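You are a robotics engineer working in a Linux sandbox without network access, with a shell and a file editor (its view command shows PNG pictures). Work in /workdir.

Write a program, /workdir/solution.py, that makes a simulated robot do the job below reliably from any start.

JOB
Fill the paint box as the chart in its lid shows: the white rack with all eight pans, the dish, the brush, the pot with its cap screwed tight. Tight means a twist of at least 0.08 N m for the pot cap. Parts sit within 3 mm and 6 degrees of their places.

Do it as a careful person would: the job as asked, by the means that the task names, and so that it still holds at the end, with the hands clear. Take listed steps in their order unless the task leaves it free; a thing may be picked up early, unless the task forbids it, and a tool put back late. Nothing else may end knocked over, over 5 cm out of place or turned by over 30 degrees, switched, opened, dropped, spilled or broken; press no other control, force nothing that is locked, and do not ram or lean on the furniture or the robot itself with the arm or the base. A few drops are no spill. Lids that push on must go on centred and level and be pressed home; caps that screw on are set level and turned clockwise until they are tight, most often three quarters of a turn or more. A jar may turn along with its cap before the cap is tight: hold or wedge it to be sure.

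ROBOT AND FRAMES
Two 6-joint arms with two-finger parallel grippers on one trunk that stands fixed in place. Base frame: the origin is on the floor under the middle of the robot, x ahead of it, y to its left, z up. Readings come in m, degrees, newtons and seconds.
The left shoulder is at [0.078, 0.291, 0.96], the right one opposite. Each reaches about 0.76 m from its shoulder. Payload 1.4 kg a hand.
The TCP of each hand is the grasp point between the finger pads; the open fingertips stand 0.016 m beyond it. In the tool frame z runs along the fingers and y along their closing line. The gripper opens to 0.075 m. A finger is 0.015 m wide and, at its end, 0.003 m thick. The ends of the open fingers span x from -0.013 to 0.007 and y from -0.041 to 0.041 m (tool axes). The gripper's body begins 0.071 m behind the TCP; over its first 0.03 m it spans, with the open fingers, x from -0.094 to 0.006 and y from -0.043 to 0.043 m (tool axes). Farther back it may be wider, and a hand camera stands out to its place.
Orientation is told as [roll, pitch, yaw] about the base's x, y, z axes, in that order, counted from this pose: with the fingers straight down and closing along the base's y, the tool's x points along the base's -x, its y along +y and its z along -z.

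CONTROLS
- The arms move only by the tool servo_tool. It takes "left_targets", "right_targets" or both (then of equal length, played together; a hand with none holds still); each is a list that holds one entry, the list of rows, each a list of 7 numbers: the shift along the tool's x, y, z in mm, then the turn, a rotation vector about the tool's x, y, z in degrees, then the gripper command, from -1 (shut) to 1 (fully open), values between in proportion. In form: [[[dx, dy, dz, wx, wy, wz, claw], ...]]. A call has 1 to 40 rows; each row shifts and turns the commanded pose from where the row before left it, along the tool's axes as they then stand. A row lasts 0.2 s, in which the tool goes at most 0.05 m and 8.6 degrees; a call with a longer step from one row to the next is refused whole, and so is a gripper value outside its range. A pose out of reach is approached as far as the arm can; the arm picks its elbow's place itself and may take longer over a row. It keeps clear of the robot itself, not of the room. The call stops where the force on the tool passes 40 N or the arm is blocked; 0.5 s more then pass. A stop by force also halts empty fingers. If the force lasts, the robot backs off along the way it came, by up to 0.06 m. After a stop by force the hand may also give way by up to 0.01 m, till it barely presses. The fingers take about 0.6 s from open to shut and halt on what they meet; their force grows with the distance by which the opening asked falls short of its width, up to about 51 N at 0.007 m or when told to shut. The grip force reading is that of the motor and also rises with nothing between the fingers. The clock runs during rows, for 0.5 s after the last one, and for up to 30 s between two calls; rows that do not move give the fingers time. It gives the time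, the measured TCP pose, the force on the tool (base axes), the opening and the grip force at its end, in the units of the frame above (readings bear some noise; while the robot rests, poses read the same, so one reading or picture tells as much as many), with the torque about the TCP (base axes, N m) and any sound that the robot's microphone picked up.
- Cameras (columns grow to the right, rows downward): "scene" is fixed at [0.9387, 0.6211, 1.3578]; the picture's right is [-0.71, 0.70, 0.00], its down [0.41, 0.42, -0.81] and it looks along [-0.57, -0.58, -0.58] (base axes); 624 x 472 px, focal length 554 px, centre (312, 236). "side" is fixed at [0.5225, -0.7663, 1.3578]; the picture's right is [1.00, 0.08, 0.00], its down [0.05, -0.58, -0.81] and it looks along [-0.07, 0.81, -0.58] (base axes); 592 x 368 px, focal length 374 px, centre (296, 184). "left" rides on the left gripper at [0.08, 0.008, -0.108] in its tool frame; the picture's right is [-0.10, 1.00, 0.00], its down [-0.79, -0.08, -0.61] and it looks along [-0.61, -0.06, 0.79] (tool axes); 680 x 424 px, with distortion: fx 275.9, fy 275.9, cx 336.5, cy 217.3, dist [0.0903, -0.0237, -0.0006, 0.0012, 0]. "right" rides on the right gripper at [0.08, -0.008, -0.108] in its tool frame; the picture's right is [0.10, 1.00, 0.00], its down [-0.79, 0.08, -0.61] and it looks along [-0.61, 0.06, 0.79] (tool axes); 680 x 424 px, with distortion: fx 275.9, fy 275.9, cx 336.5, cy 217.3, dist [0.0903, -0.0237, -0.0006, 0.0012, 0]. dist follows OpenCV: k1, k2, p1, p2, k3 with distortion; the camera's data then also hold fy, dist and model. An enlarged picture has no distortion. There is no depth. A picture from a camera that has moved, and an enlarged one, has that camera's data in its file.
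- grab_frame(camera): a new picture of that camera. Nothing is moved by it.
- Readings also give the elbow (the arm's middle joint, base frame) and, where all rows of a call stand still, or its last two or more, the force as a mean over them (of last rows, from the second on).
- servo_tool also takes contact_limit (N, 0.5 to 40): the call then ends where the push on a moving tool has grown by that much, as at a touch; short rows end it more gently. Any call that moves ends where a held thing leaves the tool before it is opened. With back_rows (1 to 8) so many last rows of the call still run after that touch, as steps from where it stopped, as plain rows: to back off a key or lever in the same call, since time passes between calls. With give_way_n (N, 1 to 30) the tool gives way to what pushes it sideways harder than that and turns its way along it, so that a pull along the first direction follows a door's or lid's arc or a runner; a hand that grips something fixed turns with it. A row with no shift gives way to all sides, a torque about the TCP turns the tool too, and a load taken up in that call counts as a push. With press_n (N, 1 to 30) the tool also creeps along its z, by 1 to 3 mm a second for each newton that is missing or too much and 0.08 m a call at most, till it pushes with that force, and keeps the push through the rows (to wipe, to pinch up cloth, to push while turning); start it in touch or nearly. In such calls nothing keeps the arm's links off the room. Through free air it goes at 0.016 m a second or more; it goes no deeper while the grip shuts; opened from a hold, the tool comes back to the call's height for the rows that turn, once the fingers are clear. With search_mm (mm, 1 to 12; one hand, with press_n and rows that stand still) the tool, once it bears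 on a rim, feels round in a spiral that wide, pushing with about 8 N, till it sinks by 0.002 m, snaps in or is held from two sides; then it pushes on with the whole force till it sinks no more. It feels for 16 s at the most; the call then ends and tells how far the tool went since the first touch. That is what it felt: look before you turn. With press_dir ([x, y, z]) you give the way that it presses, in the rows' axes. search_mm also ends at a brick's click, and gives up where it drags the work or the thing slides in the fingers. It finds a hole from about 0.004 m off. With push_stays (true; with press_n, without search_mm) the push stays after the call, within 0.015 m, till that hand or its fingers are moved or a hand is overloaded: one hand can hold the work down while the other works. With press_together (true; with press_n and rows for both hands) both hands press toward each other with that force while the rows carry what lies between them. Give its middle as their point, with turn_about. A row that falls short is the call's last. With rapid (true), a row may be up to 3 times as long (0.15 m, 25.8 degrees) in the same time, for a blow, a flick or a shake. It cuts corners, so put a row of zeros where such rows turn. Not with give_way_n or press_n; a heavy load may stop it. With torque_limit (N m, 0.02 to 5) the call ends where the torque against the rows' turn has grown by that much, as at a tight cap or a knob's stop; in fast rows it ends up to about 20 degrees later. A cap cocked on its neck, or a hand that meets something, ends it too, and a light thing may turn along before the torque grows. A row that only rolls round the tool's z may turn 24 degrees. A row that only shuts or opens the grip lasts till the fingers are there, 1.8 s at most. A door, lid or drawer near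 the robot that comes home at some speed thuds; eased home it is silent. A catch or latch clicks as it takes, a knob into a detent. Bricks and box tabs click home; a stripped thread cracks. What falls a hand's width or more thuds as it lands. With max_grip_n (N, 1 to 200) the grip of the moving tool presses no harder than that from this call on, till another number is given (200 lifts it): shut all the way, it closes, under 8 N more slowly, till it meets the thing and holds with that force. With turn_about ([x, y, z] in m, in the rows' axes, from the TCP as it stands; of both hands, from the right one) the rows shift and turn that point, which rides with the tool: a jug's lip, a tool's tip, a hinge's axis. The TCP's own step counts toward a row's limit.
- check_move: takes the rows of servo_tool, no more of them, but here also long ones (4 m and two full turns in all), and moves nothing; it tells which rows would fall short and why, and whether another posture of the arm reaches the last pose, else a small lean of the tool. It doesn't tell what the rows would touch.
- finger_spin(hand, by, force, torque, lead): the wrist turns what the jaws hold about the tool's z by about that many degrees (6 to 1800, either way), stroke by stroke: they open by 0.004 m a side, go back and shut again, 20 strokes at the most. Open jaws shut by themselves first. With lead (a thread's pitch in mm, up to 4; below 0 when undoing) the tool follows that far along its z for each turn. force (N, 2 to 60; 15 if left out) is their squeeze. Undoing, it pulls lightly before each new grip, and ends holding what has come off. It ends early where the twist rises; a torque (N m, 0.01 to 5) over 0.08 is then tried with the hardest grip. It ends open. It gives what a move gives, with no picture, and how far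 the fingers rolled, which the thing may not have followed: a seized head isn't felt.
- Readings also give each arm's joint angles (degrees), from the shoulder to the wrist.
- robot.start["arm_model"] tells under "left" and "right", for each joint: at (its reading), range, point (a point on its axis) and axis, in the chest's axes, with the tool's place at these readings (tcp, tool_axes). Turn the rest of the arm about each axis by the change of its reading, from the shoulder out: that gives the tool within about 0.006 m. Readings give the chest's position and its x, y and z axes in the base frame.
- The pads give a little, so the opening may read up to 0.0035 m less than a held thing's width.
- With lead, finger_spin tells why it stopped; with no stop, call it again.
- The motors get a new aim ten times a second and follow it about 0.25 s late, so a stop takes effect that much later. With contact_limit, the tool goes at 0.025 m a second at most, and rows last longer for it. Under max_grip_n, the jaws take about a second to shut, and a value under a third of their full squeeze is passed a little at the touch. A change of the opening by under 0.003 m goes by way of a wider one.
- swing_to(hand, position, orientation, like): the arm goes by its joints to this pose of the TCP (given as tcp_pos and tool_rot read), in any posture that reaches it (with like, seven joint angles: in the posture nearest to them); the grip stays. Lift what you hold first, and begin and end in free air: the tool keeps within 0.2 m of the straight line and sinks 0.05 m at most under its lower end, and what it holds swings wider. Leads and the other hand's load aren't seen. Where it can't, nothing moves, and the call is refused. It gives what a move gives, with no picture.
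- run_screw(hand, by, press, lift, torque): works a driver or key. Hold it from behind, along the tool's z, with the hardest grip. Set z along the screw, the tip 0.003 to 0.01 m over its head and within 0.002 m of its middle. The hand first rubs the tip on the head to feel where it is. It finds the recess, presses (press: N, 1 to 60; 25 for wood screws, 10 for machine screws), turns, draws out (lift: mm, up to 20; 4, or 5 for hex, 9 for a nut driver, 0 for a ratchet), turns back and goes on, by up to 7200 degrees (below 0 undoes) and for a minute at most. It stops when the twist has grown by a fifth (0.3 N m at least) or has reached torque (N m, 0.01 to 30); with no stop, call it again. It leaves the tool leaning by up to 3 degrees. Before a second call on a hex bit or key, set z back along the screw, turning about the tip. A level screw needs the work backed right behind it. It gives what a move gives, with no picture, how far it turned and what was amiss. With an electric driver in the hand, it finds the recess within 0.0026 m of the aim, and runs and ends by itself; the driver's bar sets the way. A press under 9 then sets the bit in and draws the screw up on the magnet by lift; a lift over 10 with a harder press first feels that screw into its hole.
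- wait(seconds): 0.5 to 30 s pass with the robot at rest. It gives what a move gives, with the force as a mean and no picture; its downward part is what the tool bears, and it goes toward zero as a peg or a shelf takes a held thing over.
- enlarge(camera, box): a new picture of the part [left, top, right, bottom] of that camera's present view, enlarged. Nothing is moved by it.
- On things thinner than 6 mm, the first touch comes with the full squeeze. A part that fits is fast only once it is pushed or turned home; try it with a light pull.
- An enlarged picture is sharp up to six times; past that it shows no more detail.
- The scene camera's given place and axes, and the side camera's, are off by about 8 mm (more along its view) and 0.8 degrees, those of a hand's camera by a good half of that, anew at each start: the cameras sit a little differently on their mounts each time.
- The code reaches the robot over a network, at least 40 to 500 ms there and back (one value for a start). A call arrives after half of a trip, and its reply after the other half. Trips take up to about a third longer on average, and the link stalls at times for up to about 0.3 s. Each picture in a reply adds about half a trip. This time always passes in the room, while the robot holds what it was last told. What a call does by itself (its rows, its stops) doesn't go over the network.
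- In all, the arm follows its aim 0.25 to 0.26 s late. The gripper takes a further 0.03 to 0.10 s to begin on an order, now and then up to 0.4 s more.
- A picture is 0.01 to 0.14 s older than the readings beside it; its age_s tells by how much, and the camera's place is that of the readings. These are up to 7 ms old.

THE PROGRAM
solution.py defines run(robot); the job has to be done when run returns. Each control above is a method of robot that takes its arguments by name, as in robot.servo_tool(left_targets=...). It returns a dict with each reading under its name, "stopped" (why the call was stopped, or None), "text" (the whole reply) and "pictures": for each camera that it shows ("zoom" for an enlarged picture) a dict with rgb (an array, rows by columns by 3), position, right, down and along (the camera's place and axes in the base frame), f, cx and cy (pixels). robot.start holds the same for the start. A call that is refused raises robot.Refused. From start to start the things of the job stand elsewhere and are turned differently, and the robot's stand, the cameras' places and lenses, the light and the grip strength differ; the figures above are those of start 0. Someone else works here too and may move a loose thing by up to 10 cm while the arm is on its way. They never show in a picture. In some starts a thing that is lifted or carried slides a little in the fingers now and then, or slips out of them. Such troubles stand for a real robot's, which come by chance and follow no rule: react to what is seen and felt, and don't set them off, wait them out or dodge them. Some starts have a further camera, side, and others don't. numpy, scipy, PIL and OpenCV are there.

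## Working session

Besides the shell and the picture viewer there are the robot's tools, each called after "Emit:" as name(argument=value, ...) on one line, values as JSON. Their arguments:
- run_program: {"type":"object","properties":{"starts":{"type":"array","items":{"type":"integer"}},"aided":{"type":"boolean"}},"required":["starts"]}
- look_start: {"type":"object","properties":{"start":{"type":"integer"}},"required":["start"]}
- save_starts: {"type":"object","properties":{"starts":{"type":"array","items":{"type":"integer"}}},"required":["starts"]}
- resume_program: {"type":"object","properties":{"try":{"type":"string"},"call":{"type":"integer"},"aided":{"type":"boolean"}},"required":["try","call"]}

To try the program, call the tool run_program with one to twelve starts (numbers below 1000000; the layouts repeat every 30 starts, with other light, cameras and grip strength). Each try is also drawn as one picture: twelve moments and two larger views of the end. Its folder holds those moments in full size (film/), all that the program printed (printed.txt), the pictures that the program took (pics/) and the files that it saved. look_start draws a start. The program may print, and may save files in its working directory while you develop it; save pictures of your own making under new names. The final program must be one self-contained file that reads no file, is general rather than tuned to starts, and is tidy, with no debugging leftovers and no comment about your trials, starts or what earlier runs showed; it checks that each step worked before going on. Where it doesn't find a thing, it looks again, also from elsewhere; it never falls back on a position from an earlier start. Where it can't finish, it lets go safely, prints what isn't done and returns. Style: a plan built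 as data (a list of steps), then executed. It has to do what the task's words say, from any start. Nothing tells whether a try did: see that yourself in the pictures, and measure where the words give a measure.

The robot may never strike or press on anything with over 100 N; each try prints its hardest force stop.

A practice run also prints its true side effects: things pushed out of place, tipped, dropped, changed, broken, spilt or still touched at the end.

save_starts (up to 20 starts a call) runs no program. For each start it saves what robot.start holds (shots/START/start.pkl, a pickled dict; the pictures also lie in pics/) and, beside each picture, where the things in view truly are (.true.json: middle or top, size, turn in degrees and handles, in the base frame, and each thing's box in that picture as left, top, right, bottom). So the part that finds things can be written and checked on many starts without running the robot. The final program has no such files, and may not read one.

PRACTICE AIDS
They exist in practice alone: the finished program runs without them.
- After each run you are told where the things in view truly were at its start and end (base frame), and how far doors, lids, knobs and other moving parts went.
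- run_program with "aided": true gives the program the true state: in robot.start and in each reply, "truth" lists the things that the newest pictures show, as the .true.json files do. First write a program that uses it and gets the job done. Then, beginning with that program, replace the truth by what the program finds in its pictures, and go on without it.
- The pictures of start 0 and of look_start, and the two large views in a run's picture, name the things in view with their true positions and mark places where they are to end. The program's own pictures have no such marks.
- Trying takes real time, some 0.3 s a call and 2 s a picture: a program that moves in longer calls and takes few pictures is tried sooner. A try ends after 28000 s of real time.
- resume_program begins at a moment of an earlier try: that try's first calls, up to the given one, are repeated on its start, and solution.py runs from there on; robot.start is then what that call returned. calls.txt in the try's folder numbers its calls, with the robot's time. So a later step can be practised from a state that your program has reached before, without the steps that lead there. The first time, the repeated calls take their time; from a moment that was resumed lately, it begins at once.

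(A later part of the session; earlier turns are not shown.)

```bash
cd /workdir; sed -n 1,320p src/i_job.py
```

```text
# ---------------------------------------------------------------- the job

# A step: a part, what it goes into, its pose there, how high the rim stands over that, the push that seats
# it, and whether it is screwed on.
Step = namedtuple("Step", "part home seat rim push screwed", defaults=(False,))
# Where the left hand looks from: x, y, z, heading and lean. The right hand's places mirror these.
LOOKOUTS = [(0.36, 0.18, 1.0, 0, 0), (0.36, 0.18, 1.0, 0, 28), (0.40, 0.36, 1.0, -15, 20), (0.30, 0.33, 0.98, 0, 0),
            (0.56, 0.42, 1.0, -35, 35), (0.52, 0.26, 1.02, 0, 25)]
PARKED = (0.24, 0.42, 0.97, 25, 5)
PITCH, THREAD_DEPTH = 3 * MM, 7.2 * MM
# The cap is turned with this squeeze at first, so far at a time, and holds firm when the twist rises by this much.
TURNING_SQUEEZE, NOTCH, TIGHT = 15, 10 * DEG, 0.14
# Open fingers go round the cap this much higher, to keep off the pot's corners.
LIFT = 5 * MM
ATTEMPTS = 6


def make_plan(chart):
    """The pans go in from the rack's knob outwards, which leaves the fingers most room."""
    def pocket(name, height):
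        return shift(*np.array([*POCKETS[name][:2], height]) * MM)

    wells = sorted(zip(chart, WELLS), key=lambda well: abs(well[1]))
    return [*(Step(paint, "rack", shift(0, y * MM, WELL_FLOOR), 5.6 * MM, 4) for paint, y in wells),
            Step("rack", "box", pocket("rack", 8.2), 5 * MM, 6),
            Step("dish", "box", pocket("dish", 7.8), 4 * MM, 5),
            Step("brush", "box", pocket("brush", 15.5), 10 * MM, 8),
            Step("pot", "box", pocket("pot", 7.8), 8 * MM, 5),
            Step("cap", "pot", shift(z=27 * MM), 0, 3, screwed=True)]


def stays(T, expected):
    change = offset(T, expected)
    return np.linalg.norm(change[:3]) < 0.012 and abs(change[5]) < 12 * DEG


class Job:
    def __init__(self, robot):
        self.world, self.grudges, self.failures = World(robot), Grudges(), Counter()
        self.parts, self.arms = self.world.parts, self.world.arms
        self.plan, self.searches, self.box_dragged = [], Counter(), np.zeros(6)

    # ---- going and looking

    def travel(self, arm, T):
        goal = arm.posture(T)
        if room(goal) < 0:
            raise Trouble(f"the {arm.hand} arm cannot reach there")
        arm.follow(route(self.world, arm, goal))

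    def station(self, arm, station):
        T = station_pose(arm, *station)
        if arm.posture(T) is None or np.abs(arm.posture(T) - arm.q).max() > 5 * DEG:
            self.travel(arm, T)

    def make_way_for(self, arm):
        self.station(self.world.other(arm), PARKED)

    def rise(self, arm, away=None):
        """Backs off from the work the given or the freest way, nearer to the shoulder if the arm is too short for it."""
        T, obstacles = arm.tool.pose, self.world.obstacles(self.world.held_by(arm))
        inward = (shoulder(arm.hand) - T[:3, 3]) * [1, 1, 0]
        goals = [shift(*way * HOVER + share * inward) @ T for way in ([UP, -T[:3, 2]] if away is None else [away])
                 for share in (0, 0.01, 0.02, 0.04, 0.08)]
        goals = [goal for goal in goals if room(arm.posture(goal)) > 0.3] or goals[-1:]
        if away is None and len(goals) > 1:
            goals.sort(key=lambda goal: -min(0.5, clearance(arm.body(arm.posture(goal), arm.width), obstacles)))
        arm.glide(goals[0], 1.5 * DEG)

    def review(self, view, parts=None, wary=True):
        """Follows up the loose parts in a wide view, and looks for those that are lost."""
        parts = parts or self.parts.values()
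        for part in parts:
            if part.found and part.parent is None:
                self.world.track(view, part)
        for part in parts:
            if not part.found and (self.parts["box"].found or part.name == "box"):
                self.world.detect(view, part, wary=wary)
        for step in self.plan:
            if self.parts[step.part] in parts and not self.parts[step.part].found and self.parts[step.home].known:
                self.look_on_seat(view, step)
        if self.parts["box"].found:
            self.world.note_chart(view)
            self.world.table.note(view, self.world.items() + self.world.hands())

    def survey(self, enough, least=0):
        """Looks from one lookout after another until enough is known; on a second round, weaker finds count too."""
        for count, (wary, lookout, arm) in enumerate(itertools.product((True, False), LOOKOUTS, self.arms.values())):
            if count >= least and enough():
                return
            with contextlib.suppress(Trouble):
                self.station(arm, lookout)
                self.review(self.world.view(arm.hand), wary=wary)
        for name in self.world.cameras:
            if name not in SIDE and not enough():
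                self.review(self.world.view(name), wary=False)

    def look_on_seat(self, view, step):
        """Looks for a lost part on its seat, where it may have stayed or fallen; a find has to hold when enlarged."""
        part, home, seat = self.parts[step.part], self.parts[step.home], shift(z=-0.5 * THREAD_DEPTH * step.screwed) @ step.seat

        def fits(view):
            return self.world.trial(view, part, home.pose @ seat, spread(1.5, 2, 2, 2))[0] > part.look.sure

        if fits(view) and fits(near := self.world.view(view.name, apply(home.pose @ seat, 2 * part.skin))):
            part.reset(seat, UNSEATED, home)
            part.found, part.seat = self.world.observe(near, part).quality > GOOD_FIT, None if step.screwed else seat
            if not step.screwed:
                self.check_seats(near, [part])

    def close_views(self, part):
        """Views of the place where a part was last, from one side after another."""
        point = part.pose[:3, 3]
        for side in (0, 40 * DEG, -40 * DEG):
            options = []
            for arm, lean in itertools.product(self.arms.values(), (0, 12, 24, 36)):
                x, y, _ = point - shoulder(arm.hand)
                T = pose(tool_axes(np.arctan2(y, x) + side, lean * DEG), point) @ shift(z=-0.09 - 0.6 * part.shape.radius)
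                if option := stance(self.world, arm, T, FULL_WIDTH, self.world.obstacles()):
                    options.append((option.cost, arm, T))
            if options:
                _, arm, T = min(options, key=lambda option: option[0])
                with contextlib.suppress(Trouble):
                    self.make_way_for(arm)
                    arm.opening = FULL_WIDTH
                    self.travel(arm, T)
                    yield self.world.view(arm.hand)

    def look_about(self, part):
        """Looks closely for a lost part near its last place; however it lies, two views have to agree."""
        guesses = []
        for view in self.close_views(part):
            self.review(view)
            if guesses and not part.found:
                self.world.bear_out(view, part, guesses)
            if part.found:
                return
            guesses += self.world.rummage(view, part)

    def find(self, *parts):
        """Searches for those of some parts that are lost, or lie in something that is, and sees which way up they are."""
        for part in parts:
            if part.home is not None and part.found:
                self.find(part.home)
            while not part.found and self.searches[part] < 2:
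                self.searches[part] += 1
                if part.ever_found:
                    self.look_about(part)
                self.survey(lambda: part.found)
            if not part.found:
                raise Trouble(f"the {part.name} is not to be seen")
            if part.upset and part.look.plain and part.parent is None and abs(part.pose[2, 2]) > 0.7:
                any(self.world.tell_side(view, part) for view in self.close_views(part))
            self.searches[part], part.upset = 0, False

    def get_bearings(self):
        for arm in self.arms.values():
            self.station(arm, LOOKOUTS[0])
            self.world.calibrate(arm)
        self.survey(lambda: self.world.chart() and all(part.found for part in self.parts.values() if part.handling), 2 * len(LOOKOUTS))

    def sight(self, move, home, seat):
        """Measures the held part and what it goes into in one picture."""
        part = move.part
        view = self.world.view(move.arm.hand, np.vstack([part.corners(0.01), apply(home.pose @ seat @ inverse(part.pose), part.corners(0.022))]))
        if self.at_neck(part):
            home = home.home or home
        fits = [self.world.observe(view, home, MOVED), self.world.observe(view, part, SLID)]
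        if min(fit.quality for fit in fits) < GOOD_FIT:
            raise Trouble(f"the {part.name} or the {home.name} is not where it should be")

    def at_neck(self, part):
        """Whether a cap is so close over its pot that the thread may have caught, and the pot may hang on it."""
        return any((np.abs(part.against(self.parts[step.home], step.seat)[0][:3]) < np.array([5, 5, 18]) * MM).all()
                   for step in self.plan if step.screwed and step.part == part.name)

    def holding(self, move, T):
        """The tool's pose that brings the held part to a pose, however it sits in the fingers, if the hand has room there."""
        part, arm = move.part, move.arm
        q = arm.posture(T @ inverse(part.local))
        if q is not None:
            body = arm.body(q, arm.width)
            if clearance(body[body[:, 3] > 3 * MM], self.world.obstacles(part, *self.world.riders(part))) < -0.5:
                raise Trouble(f"the {part.name} sits askew in the fingers")
        return T @ inverse(part.local)

    # ---- taking and letting go

    def approach(self, move):
        """Brings the open hand over a part, and tells whether the part still lies there."""
        part, arm, expected = move.part, move.arm, move.part.pose
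        self.make_way_for(arm)
        arm.opening = (move.grip.width + 2 * move.grip.gap) * MM
        self.travel(arm, shift(*move.pick.away * HOVER) @ part.pose @ move.pick.turn @ move.hold)
        self.review(self.world.view(arm.hand))
        return part.known and stays(part.pose, expected)

    def close_in(self, move, lift=0.0):
        """Brings the open fingers round a part. If clutter hides it from there, the last sight of it has to do."""
        for height in (0.4 * HOVER, lift):
            move.arm.glide(shift(*move.pick.away * height) @ move.part.pose @ move.pick.turn @ move.hold)
        self.seen_between_fingers(move)

    def seen_between_fingers(self, move):
        part = move.part
        view = self.world.view(move.arm.hand, part.corners(0.012 if part.home is None else 0.03))
        if part.home is not None:
            self.world.observe(view, part.home)
        return self.world.observe(view, part, MOVED if part.home is None else UNSEATED).quality > GOOD_FIT

    def clasp(self, move, turn, squeeze):
        move.arm.settle(move.part.pose @ turn @ move.hold, PAD, (1, 1, 0.8, 2, 2, 2.5))
        move.arm.grip(0, max_grip_n=squeeze)
        self.check_hold(move)

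    @staticmethod
    def holds(move):
        return -4.5 < move.arm.width / MM - move.grip.width < 2.5

    def check_hold(self, move):
        if not self.holds(move):
            raise Trouble(f"the {move.part.name} is not held")

    def take(self, move):
        self.close_in(move)
        self.clasp(move, move.pick.turn, move.part.handling.squeeze)

    def lift(self, move):
        part, arm = move.part, move.arm
        part.local, part.seat = part.local @ move.pick.turn, None
        part.attach(arm.tool)
        part.loosen(np.diag([0.5 * MM, 3 * MM, 0.4 * MM, 3 * DEG, 1 * DEG, 4 * DEG]) ** 2)
        part.expect(arm.tool, inverse(move.hold), (50, 0.5, 50, 1, 50, 1))
        if part.name != "box":
            arm.load = part.handling.weight
            self.rise(arm, move.pick.away)
            self.check_hold(move)

    def release(self, move, share):
        """Opens the fingers by a share of the grip's gap, and farther if they come to rest on something."""
        arm = move.arm
        arm.load = 0.0
        arm.grip((move.grip.width + 2 * max(1.5, share * move.grip.gap)) * MM)
        if arm.width > arm.opening + 0.7 * MM:
            arm.grip(arm.width + 6 * MM)

    def set_down(self, move):
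        """Brings the held part to its spot on the table; the box is dragged there."""
        part, arm = move.part, move.arm

        def goal(height):
            return self.holding(move, shift(z=height) @ move.spot @ move.place.turn)

        if part.name == "box":
            before = part.pose
            arm.drag(goal(0))
            self.box_dragged += offset(part.pose, before)
        else:
            self.travel(arm, shift(*move.place.away * 0.8 * HOVER) @ goal(0))
            self.check_hold(move)
            self.world.observe(self.world.view(arm.hand, part.corners(0.01)), part, SLID)
            arm.glide(goal(6 * MM))
            arm.glide(goal(-2 * MM), 0.5 * DEG)
            arm.press(2, part.local[:3, 3])
            if abs(part.pose[2, 3] - move.spot[2, 3]) > 6 * MM:
                raise Trouble(f"the {part.name} does not come to rest on the table")
        self.release(move, 0.6)
        part.rest()
        self.rise(arm, move.place.away)
        self.review(self.world.view(arm.hand))

    def rake(self, move):
        """Presses the shut fingertips on a part's far edge and draws it to its spot."""
        part, arm, hold = move.part, move.arm, move.pick.turn @ move.hold
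        self.close_in(move, 7 * MM)
        arm.settle(shift(z=6 * MM) @ part.pose @ hold, PAD, (1.5, 1.5, 2, 3, 3, 3))
        way = offset(move.spot, part.pose)[:3]
        for shares in ([0], [0.17, 0.33, 0.5], [0.67, 0.83, 1]):
            postures = [arm.posture(shift(*way * share) @ part.pose @ hold) for share in shares]
            arm.follow([q + arm.strain(-3 * UP, PAD) for q in postures], 0.7 * DEG)
        arm.glide(shift(*way + HOVER * UP) @ part.pose @ hold)
        part.reset(shift(*way) @ part.pose, MOVED)
        self.review(self.world.view(arm.hand))

    def hand_over(self, move, taking):
        """Holds a part up for the other hand, which takes it by its top and stands it on the table."""
        part, arm = move.part, taking.arm
        self.travel(move.arm, move.spot @ move.hold)
        self.check_hold(move)
        arm.opening = (taking.grip.width + 2 * taking.grip.gap) * MM
        self.travel(arm, shift(*taking.pick.away * HOVER) @ part.pose @ taking.pick.turn @ taking.hold)
        self.seen_between_fingers(taking)
        try:
            self.take(taking)
        except Trouble:
            self.release(taking, 1)
            self.rise(arm, taking.pick.away)
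            raise
        self.release(move, 1)
        with self.making(taking):
            self.lift(taking)
        self.recover(taking)

    # ---- seating

    def carry(self, step, move):
        """Brings the held part over its seat, wherever that is by now, and gives the move as it then stands."""
        part, arm, home = move.part, move.arm, self.parts[step.home]
        for _ in range(3):
            expected = home.pose
            self.travel(arm, shift(*move.place.away * HOVER) @ home.pose @ step.seat @ move.place.turn @ inverse(part.local))
            self.check_hold(move)
            self.review(self.world.view(arm.hand), [home.home or home])
            if home.known and stays(home.pose, expected):
                return move
            self.find(home)
            self.make_way_for(arm)
            places = places_of(self.world, part, step, self.grudges, [(arm, move.grasp)])
            if not places:
                break
```

```bash
cd /workdir; sed -n 320,630p src/i_job.py
```

```text
                break
            move = move._replace(place=places[arm, move.grasp])
        raise Trouble(f"the {home.name} has moved away")

    def insert(self, step, move):
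        """Lands the held part on its seat, again and again until it is seen to be in; at last, well below the rim will do."""
        part, arm, home, seat = move.part, move.arm, self.parts[step.home], step.seat @ move.place.turn
        x, y = part.shape.high[:2] / MM
        tolerance = np.array([0.7, 0.7, 2, *np.minimum(np.array([1.2 / y, 1 / x, 0.7 / max(x, y)]) / DEG, 2)])
        on_rim = shift(z=step.rim) @ seat, (99, 99, 0.6, 99, 99, 99)

        def goal(height, away=UP):
            return self.holding(move, shift(*away * height) @ home.pose @ seat)

        for attempt in range(8):
            off, hop = part.against(home, seat)[0], step.rim + 4 * MM
            if self.at_neck(part):
                hop = max(hop, off[2] + 2 * MM)
            elif off[2] > step.rim + 3 * MM or np.abs(off[3:]).max() > 10 * DEG:
                if attempt:
                    self.rise(arm, move.place.away)
                    self.sight(move, home, seat)
                    arm.glide(goal(HOVER, move.place.away))
                self.sight(move, home, seat)
                arm.settle(goal(0.9 * HOVER, move.place.away), part.local[:3, 3], tolerance * [2, 2, 4, 2, 2, 2])
            arm.glide(goal(hop))
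            self.sight(move, home, seat)
            arm.settle(goal(hop), part.local[:3, 3], tolerance)
            arm.glide(goal(-MM), 0.5 * DEG)
            arm.press(step.push + arm.load, part.local[:3, 3])
            part.loosen(spread(0.3, 0.3, 1.5, 1.5))
            home.loosen(spread(0.7, 0, 0, 0.4))
            arm.tool.loosen(spread(0.4, 0.4, 0.2, 0.2))
            self.sight(move, home, seat)
            if step.screwed and part.surprise(home, *on_rim) < 3:
                part.expect(home, *on_rim)
            if part.surprise(home, seat, (0.5, 0.5, 0.5 + 0.02 * attempt * step.rim / MM, *2 * tolerance[3:])) < 3:
                return part.reset(seat, spread(0.3, 0.3, 0.5, 0.6), home)
            if part.small and not step.screwed and part.surprise(home, *on_rim) < 2.5:
                part.expect(home, *on_rim)
        raise Trouble(f"the {part.name} does not go in")

    def leave(self, move, seat):
        """Lets go of a seated part, widely if there is room for that."""
        part, arm = move.part, move.arm
        body = arm.body(arm.q, (move.grip.width + 2 * move.grip.gap) * MM)
        obstacles = self.world.obstacles(part, *self.world.riders(part))
        roomy = all(clearance(body + [*move.place.away * HOVER * share, 0], obstacles) > 0.7 for share in (0, 0.3, 1))
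        self.release(move, 1 if roomy else 0)
        self.back_off(move, seat)

    def back_off(self, move, seat):
        move.part.reset(seat, spread(0.3, 0.3, 0.5, 0.6), move.part.home)
        move.part.seat = seat
        self.rise(move.arm, move.place.away)
        self.check_seats(self.world.view(move.arm.hand), [move.part])

    def seems_seated(self, view, part, seat):
        """Whether a view shows a part on a seat; a part that is hidden gets the benefit of the doubt."""
        self.world.observe(view, part.home, MOVED if part.home.parent is None else None)
        part.reset(seat, spread(0.5, 0.5, 0.7, 0.7), part.home)
        fit = self.world.observe(view, part, UNSEATED)
        part.found = fit.shown < 0.5 or fit.quality > (GOOD_FIT if fit.colours > 0.4 else 0.7)
        return part.found and part.surprise(part.home, seat, (0.8, 0.8, 0.8, 2, 2, 2)) < 3

    def check_seats(self, view, parts):
        """Takes back the seat of each part that a view shows to be off it, also when enlarged."""
        for part in parts:
            if not (self.seems_seated(view, part, part.seat)
                    or self.seems_seated(self.world.view(view.name, part.corners(0.03)), part, part.seat)):
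                part.seat = None

    # ---- screwing

    def arc(self, move, start, angles):
        """The postures in which the hand has followed the cap's thread clockwise from a pose."""
        middle = move.part.pose[:3, 3]
        postures = [move.arm.posture(shift(*middle - UP * PITCH * a / (2 * np.pi)) @ pose(Rz(-a)) @ shift(*-middle) @ start) for a in angles]
        if min(map(room, postures)) < -0.5:
            raise Trouble(f"the {move.arm.hand} arm cannot turn the {move.part.name}")
        return postures

    def stroke(self, move, usual):
        """Turns the hand clockwise round the cap as far as it can. Gives the twists felt, and whether the cap held firm."""
        arm, start, twists, firm = move.arm, move.arm.tool.pose, [], False
        postures = self.arc(move, start, np.arange(0, move.place.sweep + DEG, NOTCH / 2))
        lean_in = arm.strain(-2 * UP * self.holds(move), apply(inverse(start), move.part.pose[:3, 3]))
        aims = [q + arm.trail(q) * np.tanh((q - last) / (0.3 * DEG)) + lean_in for last, q in zip(postures, postures[1:])]
        while 2 * len(twists) < len(aims) and not firm:
            twists.append(arm.send(aims[2 * len(twists):][:2])[f"{arm.hand}_torque"][2])
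            firm = usual is not None and twists[-1] - usual[len(twists) - 1] > TIGHT
        arm.send([arm.q + TWITCH, arm.q])
        return twists, firm

    def wind(self, step, move, usual):
        """Makes one stroke, lets go, turns back and looks how far the cap has come."""
        part, (twists, firm) = move.part, self.stroke(move, usual)
        turned = min(len(twists) * NOTCH, move.place.sweep)
        depth = self.depth(step) + self.holds(move) * PITCH * (turned - firm * NOTCH) / (2 * np.pi)
        self.release(move, 0.8)
        part.reset(shift(z=-min(depth, THREAD_DEPTH)) @ step.seat @ move.place.turn, spread(0.3, 1, 0.7, 0.1), self.parts[step.home])
        back = np.linspace(turned, 0, int(turned / (15 * DEG)) + 2)
        move.arm.follow(self.arc(move, shift(*move.place.away * LIFT) @ part.pose @ move.hold, back))
        if not self.seen_between_fingers(move):
            raise Trouble(f"the {part.name} is not between the fingers")
        return twists, firm

    def screw(self, step, move):
        """Turns the cap stroke by stroke, until it is down and has held firm twice in a row.

        A first stroke with open fingers shows what twist the joints take by themselves. If the cap is
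        down and still turns freely, the pads are slipping on it and have to squeeze harder.
        """
        felt, firm_strokes, squeeze = [self.wind(step, move, None)[0]], 0, TURNING_SQUEEZE
        for _ in range(round(1200 * DEG / move.place.sweep) + 4):
            down = self.depth(step) > 0.8 * THREAD_DEPTH
            self.clasp(move, np.eye(4), squeeze)
            twists, firm = self.wind(step, move, np.median(felt[:5], axis=0))
            firm_strokes = firm_strokes + 1 if firm else 0
            if firm_strokes > 1 and self.depth(step) > 0.7 * THREAD_DEPTH:
                return self.back_off(move, shift(z=-THREAD_DEPTH) @ step.seat @ move.place.turn)
            if not firm and down:
                squeeze = min(squeeze + 3, 2 * TURNING_SQUEEZE)
            elif not firm:
                felt.append(twists)
        raise Trouble(f"the {move.part.name} does not get tight")

    def depth(self, step):
        """How far a cap has gone down its thread."""
        return step.seat[2, 3] - self.parts[step.part].local[2, 3]

    def on_thread(self, step):
        part, home = self.parts[step.part], self.parts[step.home]
        return (step.screwed and part.home is home and np.linalg.norm(part.local[:2, 3]) < 2 * MM
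                and self.depth(step) > -MM and part.local[2, 2] > np.cos(5 * DEG))

    def screw_on(self, step):
        """Takes a cap that is on its thread with the grasp that turns it best, and screws it tight."""
        part = self.parts[step.part]
        part.local = shift(z=-self.depth(step)) @ step.seat
        places = places_of(self.world, part, step, self.grudges)
        move = best_move(part, places, places)
        if move is None:
            raise Trouble(f"no grasp can turn the {part.name}")
        with self.making(move), self.grudges.blaming("place", move):
            if self.approach(move):
                self.close_in(move, LIFT)
                self.screw(step, move)

    # ---- the steps

    def put(self, step):
        """Carries out a step, with whatever moves have to come first."""
        part, home = self.parts[step.part], self.parts[step.home]
        for _ in range(9):
            self.find(part, home)
            if self.done(step):
                return
            if self.on_thread(step):
                self.screw_on(step)
            else:
                self.make(choose_move(self.world, part, step, self.grudges), step)
        raise Trouble(f"the {part.name} does not get nearer to its place")

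    def make(self, move, step=None):
        """Takes a part and brings it to a spot on the table, or to the seat of a step."""
        with self.making(move):
            with self.grudges.blaming("pick", move):
                if not self.approach(move) or move.spot is None and not self.parts[step.home].known:
                    return
                if move.grip is RAKE:
                    return self.rake(move)
                self.take(move)
                self.lift(move)
                if move.taking:
                    return self.hand_over(move, move.taking)
            if move.spot is not None:
                return self.set_down(move)
            move = self.carry(step, move)
            with self.grudges.blaming("place", move):
                self.insert(step, move)
                if not step.screwed:
                    return self.leave(move, step.seat @ move.place.turn)
                self.wind(step, move, None)
                self.rise(move.arm, move.place.away)

    @contextlib.contextmanager
    def making(self, move):
        try:
            yield
        except Exception:
            self.recover(move)
            raise

    def put_aside(self, move):
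        """Sets a held part down on a free spot of the table; a pinched one on the face that is turned away from the hand."""
        part, arm = move.part, move.arm
        face = part.lying(face_for(UP if move.grip.headings else -move.hold[:3, 2]))
        self.make_way_for(arm)
        self.rise(arm)
        for T in (T @ face for T in itertools.islice(free_spots(self.world, part, part.pose[:3, 3]), 250)):
            places = stances(self.world, part, T, part.handling.turns, 0.6, [(arm, move.grasp)])
            if places:
                return self.set_down(move._replace(place=places[arm, move.grasp], spot=T))

    def lower(self, move):
        """Brings a held part straight down onto whatever is under it."""
        part, arm = move.part, move.arm
        obstacles = self.world.obstacles(part, *self.world.riders(part))
        points = np.vstack([np.pad(apply(part.pose, part.skin), ((0, 0), (0, 1)), constant_values=MM), arm.body(arm.q, arm.width)])
        drop = next(drop for drop in itertools.count(0, 2 * MM) if clearance(points - [0, 0, drop + 2 * MM, 0], obstacles) < 0.5)
        arm.glide(shift(z=-drop) @ arm.tool.pose)

    def recover(self, move):
        """Leaves the hand empty and clear of the work after a move has failed. Its part has to be found anew."""
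        part, arm = move.part, move.arm
        for put_down in [self.lower] if self.at_neck(part) else [self.put_aside, self.lower]:
            with contextlib.suppress(Trouble):
                if part.held and self.holds(move) and part.name != "box":
                    put_down(move)
        with contextlib.suppress(Trouble):
            if arm.opening == 0:
                self.release(move, 1)
        if part.held:
            part.rest()
        part.found, part.seat, part.upset = False, None, True
        with contextlib.suppress(Trouble):
            if arm.tool.pose[2, 3] < TABLE + 0.07:
                self.rise(arm)
            self.review(self.world.view(arm.hand))

    def done(self, step):
        part = self.parts[step.part]
        return part.seat is not None and part.found

    def next_step(self):
        """The first step that is still open; among the pans, one that has failed lets the others go first."""
        waiting = [step for step in self.plan if not self.done(step) and self.failures[step.part] < ATTEMPTS]
        alike = [step for step in waiting if step.home == waiting[0].home == "rack"] or waiting[:1]
        return min(alike, key=lambda step: self.failures[step.part] // 2, default=None)

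    def work_through(self):
        """Goes through the plan. A failure may have unseated what the part goes into; a second one calls for a fresh look at the table."""
        while step := self.next_step():
            attempt(self.put, step)
            if not self.done(step):
                self.failures[step.part] += 1
                if self.failures[step.part] == 2:
                    self.survey(lambda: True, 6)
                if self.parts[step.home].seat is not None:
                    self.inspect()

    def put_box_back(self):
        """Drags the box back if it has been dragged far."""
        box = self.parts["box"]
        for _ in range(3):
            if slide_length(self.box_dragged) > 0.03:
                self.find(box)
                spots = [nudge(box.pose, -share * self.box_dragged * [1, 1, 0, 0, 0, 1]) for share in (0.85, 0.7)]
                if move := move_to_spot(self.world, box, picks_of(self.world, box, self.grudges), spots, None):
                    attempt(self.make, move)

    def inspect(self):
        """Looks at everything that has been seated once more, from both sides."""
        for arm in self.arms.values():
            with contextlib.suppress(Trouble):
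                self.make_way_for(arm)
                arm.opening = FULL_WIDTH
                middle = self.parts["box"].pose[:3, 3]
                self.station(arm, (middle[0] - 0.06, SIDE[arm.hand] * middle[1] + 0.06, 0.93, -10, 25))
                view = self.world.view(arm.hand)
                self.review(view, [self.parts["box"]])
                self.check_seats(view, [self.parts[step.part] for step in self.plan if self.done(step) and self.parts[step.part].known])

    def withdraw(self):
        for arm in self.arms.values():
            attempt(self.station, arm, PARKED)

    def carry_out(self):
        self.get_bearings()
        if not self.world.chart():
            raise Trouble("the chart in the lid is not to be seen")
        self.plan = make_plan(self.world.chart())
        for _ in range(3):
            self.work_through()
            attempt(self.put_box_back)
            self.inspect()
            if all(map(self.done, self.plan)):
                return
            self.failures.clear()
            self.searches.clear()


def attempt(action, *arguments):
    try:
        action(*arguments)
    except Exception as trouble:
        print(f"Trouble: {trouble}.")


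def run(robot):
    job = Job(robot)
    attempt(job.carry_out)
    job.withdraw()
    missing = [step.part for step in job.plan or make_plan(PAINTS) if not job.done(step)]
    print("Not done: " + ", ".join(missing) if missing else "The box is filled and the cap is tight.")
```

```bash
cd /workdir; cat src/d_parts.py; cat src/f_arm.py
```

```text
# ---------------------------------------------------------------- the parts and how they can be held

# A grip: the headings that the hand may have on the part, the width between the pads, the height of the
# lowest fingertip corner, how far each finger stands off before it shuts, how far short of the middle it
# takes hold, how much less it is liked than a plain one, and how far to the left of the middle it lies.
Grip = namedtuple("Grip", "headings width tips gap short cost aside", defaults=(0, 0, 0))
# The axes of a part that stands upright, lies on its side, stands on its head, and stands on its end.
FACES = [np.eye(3), Ry(np.pi / 2), Ry(np.pi), Rx(np.pi / 2)]
# How a part is looked for: its main colour, that colour's half-sizes and height, the headings and the variants
# to try, the score that tells it near its last place, the score that tells it anywhere, the faces that it may
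# fall on, and for a hollow part which side is plain: 1 for its top, -1 for its underside.
Look = namedtuple("Look", "colour patch yaws variants sure certain faces plain", defaults=(FACES[:1], 0))
# How a part is handled: the turns that leave it the same, its grips, and the squeeze and weight in newtons.
Handling = namedtuple("Handling", "turns grips squeeze weight", defaults=(0.0,))


def spins(count):
    return [pose(Rz(2 * np.pi * k / count)) for k in range(count)]


LOOKS = {
    "box": Look("lining", (60, 118, 9), np.arange(-40, 41, 8), spins(1), 0.48, 0.48),
    "rack": Look("white", (18, 111, 8), np.arange(-90, 90, 6), spins(1), 0.48, 0.56, FACES[:2]),
    "dish": Look("white", (18, 60, 12), np.arange(-90, 90, 9), spins(1), 0.58, 0.66, FACES[:3], -1),
    "stand": Look("handle", (50, 50, 6), np.zeros(1), spins(1), 0.4, 0.4),
    "brush": Look("handle", (5, 60, 8), np.arange(-90, 90, 5), [T @ shift(y=-0.02) for T in spins(2)], 0.5, 0.7),
    "pot": Look("teal", (20, 20, 20), np.arange(-45, 45, 10), spins(1) + [pose(Rz(np.pi / 4))], 0.55, 0.6, FACES[:3], -1),
    "cap": Look("white", (16, 16, 12), np.zeros(1), spins(1), 0.62, 0.68, plain=1),
    **{paint: Look(paint, (14, 9, 15), np.arange(-90, 90, 12), spins(1), 0.62, 0.74, FACES) for paint in PAINTS}}
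ROLLS = [shift(z=0.006) @ pose(Ry(a * DEG)) @ shift(z=-0.006) for a in (0, -12, 12, -24, 24)]
HANDLING = {
    "box": Handling(spins(1), [Grip((0,), 6.7, 11.5, 5, 8, 0, -121.6), Grip((0,), 6.7, 11.5, 4, -10, 1, 121.6)], 45),
    "rack": Handling(spins(1), [Grip((0, 180), 10.6, 20.5, 5), Grip((90, -90), 23.3, 15, 5)], 40, 1.1),
    "dish": Handling(spins(2), [Grip((0,), 46, 8, 4.5), Grip((90,), 36, 7.5, 6), Grip((90,), 36, 10, 6, 50, 3)], 25, 0.3),
    "brush": Handling(ROLLS, [Grip((90, -90), 11.5, 2, 7)], 25),
    "pot": Handling(spins(4), [Grip((0,), 40, 10.5, 7), Grip((0,), 40, 14, 5, 15, 3), Grip((0,), 40, 15.5, 4, 16, 8),
                               Grip(range(0, 90, 15), 29, 21.5, 5, 0, 2)], 25, 0.2),
    "cap": Handling(spins(24), [Grip((0,), 37, 4.5, 7), Grip((0,), 37, 6.5, 4, 2, 4)], 25),
    **{paint: Handling(spins(2), [Grip((0,), 19, 7.5, 6), Grip((90,), 30, 7.5, 6), Grip((0,), 19, 9, 4, 9, 4)], 25) for paint in PAINTS}}
RAKE = Grip((), 0, 0, 0)
LEANS = np.array([0, 8, 16, 24, 30, 36, 42, 46, 50, 54, -10, -20, -30, -38]) * DEG
PAD = np.array([-0.001, 0, 0.0115])
TIP_CORNERS = np.array([[-0.0057, 0, 0.016], [0.0065, 0, 0.016]])


def face_for(up):
    """The face that a part lies on, given the upward direction in its own frame."""
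    return FACES[np.argmax([up[2], abs(up[0]), -up[2], abs(up[1])])]


def grasps(handling):
    """Each way to hold a part: the grip, and the tool's pose in the part's frame."""
    found = []
    for grip in handling.grips:
        for heading, lean in itertools.product(np.array(grip.headings) * DEG, LEANS):
            R = tool_axes(heading, lean)
            place = -R @ PAD + Rz(heading) @ [-grip.short, grip.aside, 0] * MM
            found.append((grip, pose(R, (*place[:2], grip.tips * MM - (TIP_CORNERS @ R[2]).min()))))
    return found


def rakes(shape, symmetry):
    """Each way to lay the shut fingertips over a part's far edge. On its side, the hand can lean and reach farther."""
    found = []
    for heading in np.arange(0, 360 / symmetry, 15) * DEG:
        line = shape.points[np.abs(shape.points @ Rz(heading)[:, 1]) < 1.5 * MM]
        edge = line[(line @ Rz(heading) @ [0.35, 0, 1]).argmax()]
        for lean, side in itertools.product(np.array([50, 56, 62, 68]) * DEG, (-1, 1)):
            found.append((RAKE, pose(tool_axes(heading, lean) @ Rz(side * np.pi / 2), edge) @ shift(0.002, side * 0.004, -0.009)))
    return found


def tumbles(shape):
    """Each way to pinch a part at its middle, from whatever side, so as to turn it over."""
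    length, width, _ = (shape.high - shape.low) / MM
    return [(Grip((), across, 0, 5), pose(tool_axes(heading, lean), shape.middle) @ shift(*-PAD) @ shift(z=-0.003))
            for heading, across in ((0, width), (np.pi / 2, length)) if across < 50 for lean in np.arange(0, 360, 10) * DEG]


def with_margin(points):
    """Adds to each point of the hand the distance that it should keep from things."""
    return np.c_[points, np.minimum(0.8 * MM + 0.05 * np.linalg.norm(points - [0, 0, 0.016], axis=1), 8 * MM)]


def balls(middles, radius):
    ways = np.array([way for way in itertools.product((-1, 0, 1), repeat=3) if any(way)])
    points = np.array(middles)[:, None] + radius * ways / np.linalg.norm(ways, axis=1)[:, None]
    return np.pad(points.reshape(-1, 3), ((0, 0), (0, 1)), constant_values=10 * MM)


FINGER_SKIN = {side: with_margin(np.vstack([shape.skin(0.009), shape.points[shape.points[:, 2] > -0.005][::2]]))
               for side, shape in FINGERS.items()}
BODY_SKIN = with_margin(np.vstack([PALM.skin(0.014), CAMERA.skin(0.014)]))
LINK_SKIN = {2: balls([(0.245 * t, 0, 0.06) for t in (0.4, 0.6, 0.8, 1)], 0.037),
             3: balls([(0.074, 0, z) for z in (0, 0.03, 0.06)] + [(0.035, 0, 0.06)], 0.032)}


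def body_points(hand, q, width):
    """Points on the arm and the hand, with their margins."""
    frames = links(hand, q)
    skin = np.vstack([FINGER_SKIN[side] + [0, side * width / 2, 0, 0] for side in (-1, 1)] + [BODY_SKIN])
    groups = [(frames[-1], skin)] + [(frames[link], points) for link, points in LINK_SKIN.items()]
    return np.vstack([np.c_[apply(T, points[:, :3]), points[:, 3]] for T, points in groups])


def clearance(points, obstacles, table=True):
    """How many times its margin the tightest point keeps from the table and the obstacles; three is plenty."""
    margin = points[:, 3]
    least = min(3, ((points[:, 2] - TABLE) / margin).min()) if table else 3
    for shape, T in obstacles:
        local = apply(inverse(T), points[:, :3])
        near = np.maximum(shape.low - local, local - shape.high).max(1) < least * margin
        if near.any():
            least = min(least, (shape.distance(local[near]) / margin[near]).min())
    return least
# ---------------------------------------------------------------- moving an arm with soft joints

# How far each joint trails its aim: after a long move, more for each N m of burden, and when nudged forward or back.
TRAIL, BURDENED_TRAIL = np.array([[0.34, 0.12, 0.08, 0.56, 0.6, 0.4], [0, 0.15, 0.15, 0, 0, 0]]) * DEG
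BREAKAWAY = np.array([[0.26, 0.75, 0.32, 0.39, 0.49, 0.1], [0.25, 1.03, 0.45, 0.39, 0.5, 0.1]]) * DEG
# The robot keeps its last aim until the new one differs enough; a twitch of the last joint sees to that.
TWITCH = np.array([0, 0, 0, 0, 0, 0.65]) * DEG
TOOL_DOUBT, TOOL_JITTER = spread(1.1, 1.1, 0.28, 0.28), spread(0.15, 0.15, 0.04, 0.04)
NUDGE_SCATTER, NUDGE_REACH = np.array([0.2, 0.12, 0.13, 0.13, 0.11, 0.1]) * DEG, 2.5 * DEG
STIFFNESS = np.array([80, 80, 80, 10, 10, 10])
FULL_WIDTH = 0.075


def reported_pose(reply, hand):
    R = Rotation.from_euler("xyz", reply[f"{hand}_tool_rot"], degrees=True).as_matrix()
    return pose(R @ DOWN, reply[f"{hand}_tcp_pos"])


class Arm:
    """One arm. Postures are joint readings; poses are where the tool truly is, as the filter has it."""

    def __init__(self, robot, kalman, hand):
        self.robot, self.hand = robot, hand
        pivot, L = shift(*shoulder(hand)), lever(-shoulder(hand))
        doubt = np.diag(np.r_[np.array([8, 2.5, 4]) * MM, np.array([0.3, 0.5, 0.15]) * DEG] ** 2)
        self.base = Frame(kalman, pivot @ pose(Ry(-DEG)) @ inverse(pivot), L @ doubt @ L.T)
        self.linkage = Linkage(kalman, hand, self.base)
        self.tool = Frame(kalman, np.eye(4), TOOL_DOUBT, self.linkage)
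        self.aim = reported_pose(robot.start, hand)
        self.mount = inverse(self.aim) @ camera_pose(robot.start["pictures"][hand])
        self.camera = Frame(kalman, self.mount, spread(3, 5, 0.4, 0.4), self.tool)
        self.opening, self.width, self.breakaway = FULL_WIDTH, robot.start[f"{hand}_width"], BREAKAWAY.copy()
        self.linkage.read(joints(hand, self.aim))
        self.load = 0.0

    @property
    def q(self):
        return self.linkage.q

    def read(self, T):
        """Takes in a pose as the motors report it; the farther the arm went, the less its last error holds."""
        q = joints(self.hand, T)
        if q is not None:
            travel = np.abs(q - self.q).max()
            keep = np.exp(-travel / (30 * DEG))
            self.tool.local = nudge(np.eye(4), keep * offset(self.tool.local, np.eye(4)))
            self.tool.fade(keep)
            self.tool.loosen((1 - keep ** 2) * TOOL_DOUBT + min(1, travel / (0.2 * DEG)) * TOOL_JITTER)
            swing = np.kron(np.eye(2), T[:3, :3].T) @ jacobian(self.hand, q, T[:3, 3])[:, 0] * min(abs(q - self.q)[0] / 2, 0.8 * PLAY)
            self.tool.loosen(np.outer(swing, swing))
            self.linkage.read(q)

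    def posture(self, T):
        """The readings at which the tool, coming from where it is, truly is at a pose; or None."""
        q = joints(self.hand, inverse(self.base.local) @ T @ inverse(self.tool.local))
        if q is None:
            return None
        q = q - self.linkage.errors(q)
        if abs(q[0] - self.q[0]) > 0.05 * DEG:
            q[0] += self.linkage.play + PLAY * np.sign(q[0] - self.q[0])
        return q

    def pose_at(self, q):
        return self.base.local @ forward(self.hand, q + self.linkage.errors(q)) @ self.tool.local

    def body(self, q, width):
        points = body_points(self.hand, q + self.linkage.errors(q), width)
        return np.c_[apply(self.base.local, points[:, :3]), points[:, 3]]

    def rows_to(self, target):
        """The rows that aim the joints at a posture, higher by what the load makes them sag."""
        claw, rows = float(np.clip(2 * self.opening / FULL_WIDTH - 1, -1, 1)), []
        q = target + jacobian(self.hand, target, forward(self.hand, target)[:3, 3])[2] * self.load / STIFFNESS
        start, way = self.aim, offset(forward(self.hand, q), self.aim)
        count = int(max(np.linalg.norm(way[:3]) / 0.048, np.linalg.norm(way[3:]) / (8.3 * DEG))) + 1
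        for k in range(1, count + 1):
            step = inverse(self.aim) @ nudge(start, way * k / count)
            move, twist = (step[:3, 3] / MM).round(1), (turn_vector(step[:3, :3]) / DEG).round(2)
            self.aim = self.aim @ pose(turn(twist * DEG), move * MM)
            rows.append([*move.tolist(), *twist.tolist(), claw])
        return rows

    def send(self, aims, **options):
        """Aims the joints at each posture in turn, and gives the robot's last reply."""
        rows = [row for target in aims for row in self.rows_to(target)]
        for first in range(0, len(rows), 40):
            try:
                reply = self.robot.servo_tool(**{f"{self.hand}_targets": [rows[first:first + 40]]}, **options)
            except self.robot.Refused as refusal:
                reply = {**self.robot.wait(seconds=0.5), "stopped": str(refusal)}
            self.width = reply[f"{self.hand}_width"]
            self.read(reported_pose(reply, self.hand))
            short = [key for key in reply if "out of reach" in key]
            if reply["stopped"] or short:
                self.renew_aim(reply)
                raise Trouble(f"the {self.hand} arm was stopped: {reply['stopped'] or short[0]}")
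        return reply

    def renew_aim(self, reply):
        """After a stop the robot's aim is not known; a swing to where the tool stands sets it."""
        self.aim = reported_pose(reply, self.hand)
        with contextlib.suppress(self.robot.Refused):
            reply = self.robot.swing_to(hand=self.hand, position=reply[f"{self.hand}_tcp_pos"], orientation=reply[f"{self.hand}_tool_rot"])
            self.read(reported_pose(reply, self.hand))

    def trail(self, q):
        return TRAIL + BURDENED_TRAIL * np.abs(burden(self.hand, q))

    def follow(self, postures, pace=3.5 * DEG, **options):
        """Goes through postures, aiming ahead by what the joints trail, and comes to rest without strain."""
        aims, last = [], self.q
        for q in postures:
            lead = self.trail(q) * np.tanh((q - last) / (0.3 * DEG))
            count = int(max(np.abs(q - last).max() / pace, np.abs(offset(forward(self.hand, q), forward(self.hand, last))[3:]).sum() / (1.7 * pace))) + 1
            aims += [last + (q - last) * k / count + lead for k in range(1, count + 1)]
            last = q
        return self.send([*aims, aims[-1] + TWITCH, aims[-1] - TWITCH, last + TWITCH, last], **options)

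    def glide(self, T, pace=1.0 * DEG):
        """Goes to a pose nearby, about straight."""
        start = self.tool.pose
        way = offset(T, start)
        count = int(np.linalg.norm(way[:3]) / 0.03) + 1
        postures = [self.posture(nudge(start, way * k / count)) for k in range(1, count + 1)]
        if min(map(room, postures)) < 0:
            raise Trouble(f"the {self.hand} arm cannot reach there")
        self.follow(postures, pace)

    def drag(self, T):
        """Pulls something over the table, aiming beyond the pose by what friction holds back."""
        beyond = np.zeros(6)
        for _ in range(5):
            self.glide(nudge(T, beyond), 0.7 * DEG)
            left = offset(T, self.tool.pose) / UNITS * [1, 1, 0, 0, 0, 1]
            if np.abs(left).max() < 2.5:
                break
            beyond += np.clip(left, -12, 12) * UNITS
        self.send([self.q + TWITCH, self.q])

    def error(self, T, point):
        """The twist, at a point given in the tool's frame, that would bring the tool to a pose."""
        return offset(T @ shift(*point), self.tool.pose @ shift(*point))

    def settle(self, T, point, tolerance):
        """Nudges as few joints as will do until the tool is at a pose, within a tolerance in mm and degrees."""
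        tolerance, misses = np.array(tolerance) * UNITS, []
        for _ in range(8):
            error = self.error(T, point) / tolerance
            misses.append(np.abs(error).max())
            if misses[-1] < 1 or len(misses) > 3 and min(misses[-3:]) > max(2.5, 0.8 * misses[-4]):
                break
            J = jacobian(self.hand, self.q, apply(forward(self.hand, self.q), np.array(point))) / tolerance[:, None]
            J, error, options = np.vstack([J, np.eye(6) / NUDGE_REACH]), np.pad(error, (0, 6)), []
            for moved in list(itertools.product((False, True), repeat=6))[1:]:
                change = np.linalg.lstsq(J * moved, error, rcond=1e-9)[0] * moved
                options.append((((J @ change - error) ** 2).sum() + 0.5 * ((J * NUDGE_SCATTER * moved) ** 2).sum(), tuple(change)))
            change = np.array(min(options)[1])
            change *= min(1, 1.5 * NUDGE_REACH / np.abs(change).max())
            if room(self.q + change) < -0.5:
                break
            self.nudge_joints(change)

    def nudge_joints(self, change):
        """Breaks the joints loose for a small change, and learns how much that takes."""
        start, sign = self.q, np.sign(change)
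        if sign[0]:
            change[0] += self.linkage.play + PLAY * sign[0]
        side, joint = (sign < 0).astype(int), np.arange(6)
        peak = start + change + sign * self.breakaway[side, joint]
        self.send([peak + TWITCH, peak - TWITCH, peak + TWITCH, start + change - TWITCH, start + change])
        self.breakaway[side, joint] += 0.5 * sign * np.clip(start + change - self.q, -0.3 * DEG, 0.3 * DEG)
        self.breakaway = np.clip(self.breakaway, BREAKAWAY - 0.3 * DEG, BREAKAWAY + 0.5 * DEG)

    def strain(self, force, point):
        """How far beyond the joints to aim for the tool to push with a force at a point."""
        J = jacobian(self.hand, self.q, apply(forward(self.hand, self.q), np.array(point)))
        return J[:3].T @ force / STIFFNESS

    def press(self, newtons, point):
        """Pushes straight down on what the tool touches, and lets off again."""
        strain = self.strain(-newtons * UP, point)
        strain += self.trail(self.q) * np.tanh(strain / (0.5 * DEG))
        ramp = np.linspace(0, 1, int(np.abs(strain).max() / (2 * DEG)) + 3)[1:]
        start = self.q
        self.send([start + strain * share for share in (*ramp, 1, 1)])
        pressed = self.q
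        self.send([pressed + (start + strain - pressed) * (1 - share) for share in ramp])

    def grip(self, opening, **options):
        """Sets the jaws and waits for them; they take longer to shut gently than to open."""
        self.opening = opening
        self.send([self.q] * (3 if opening else 6), **options)
```

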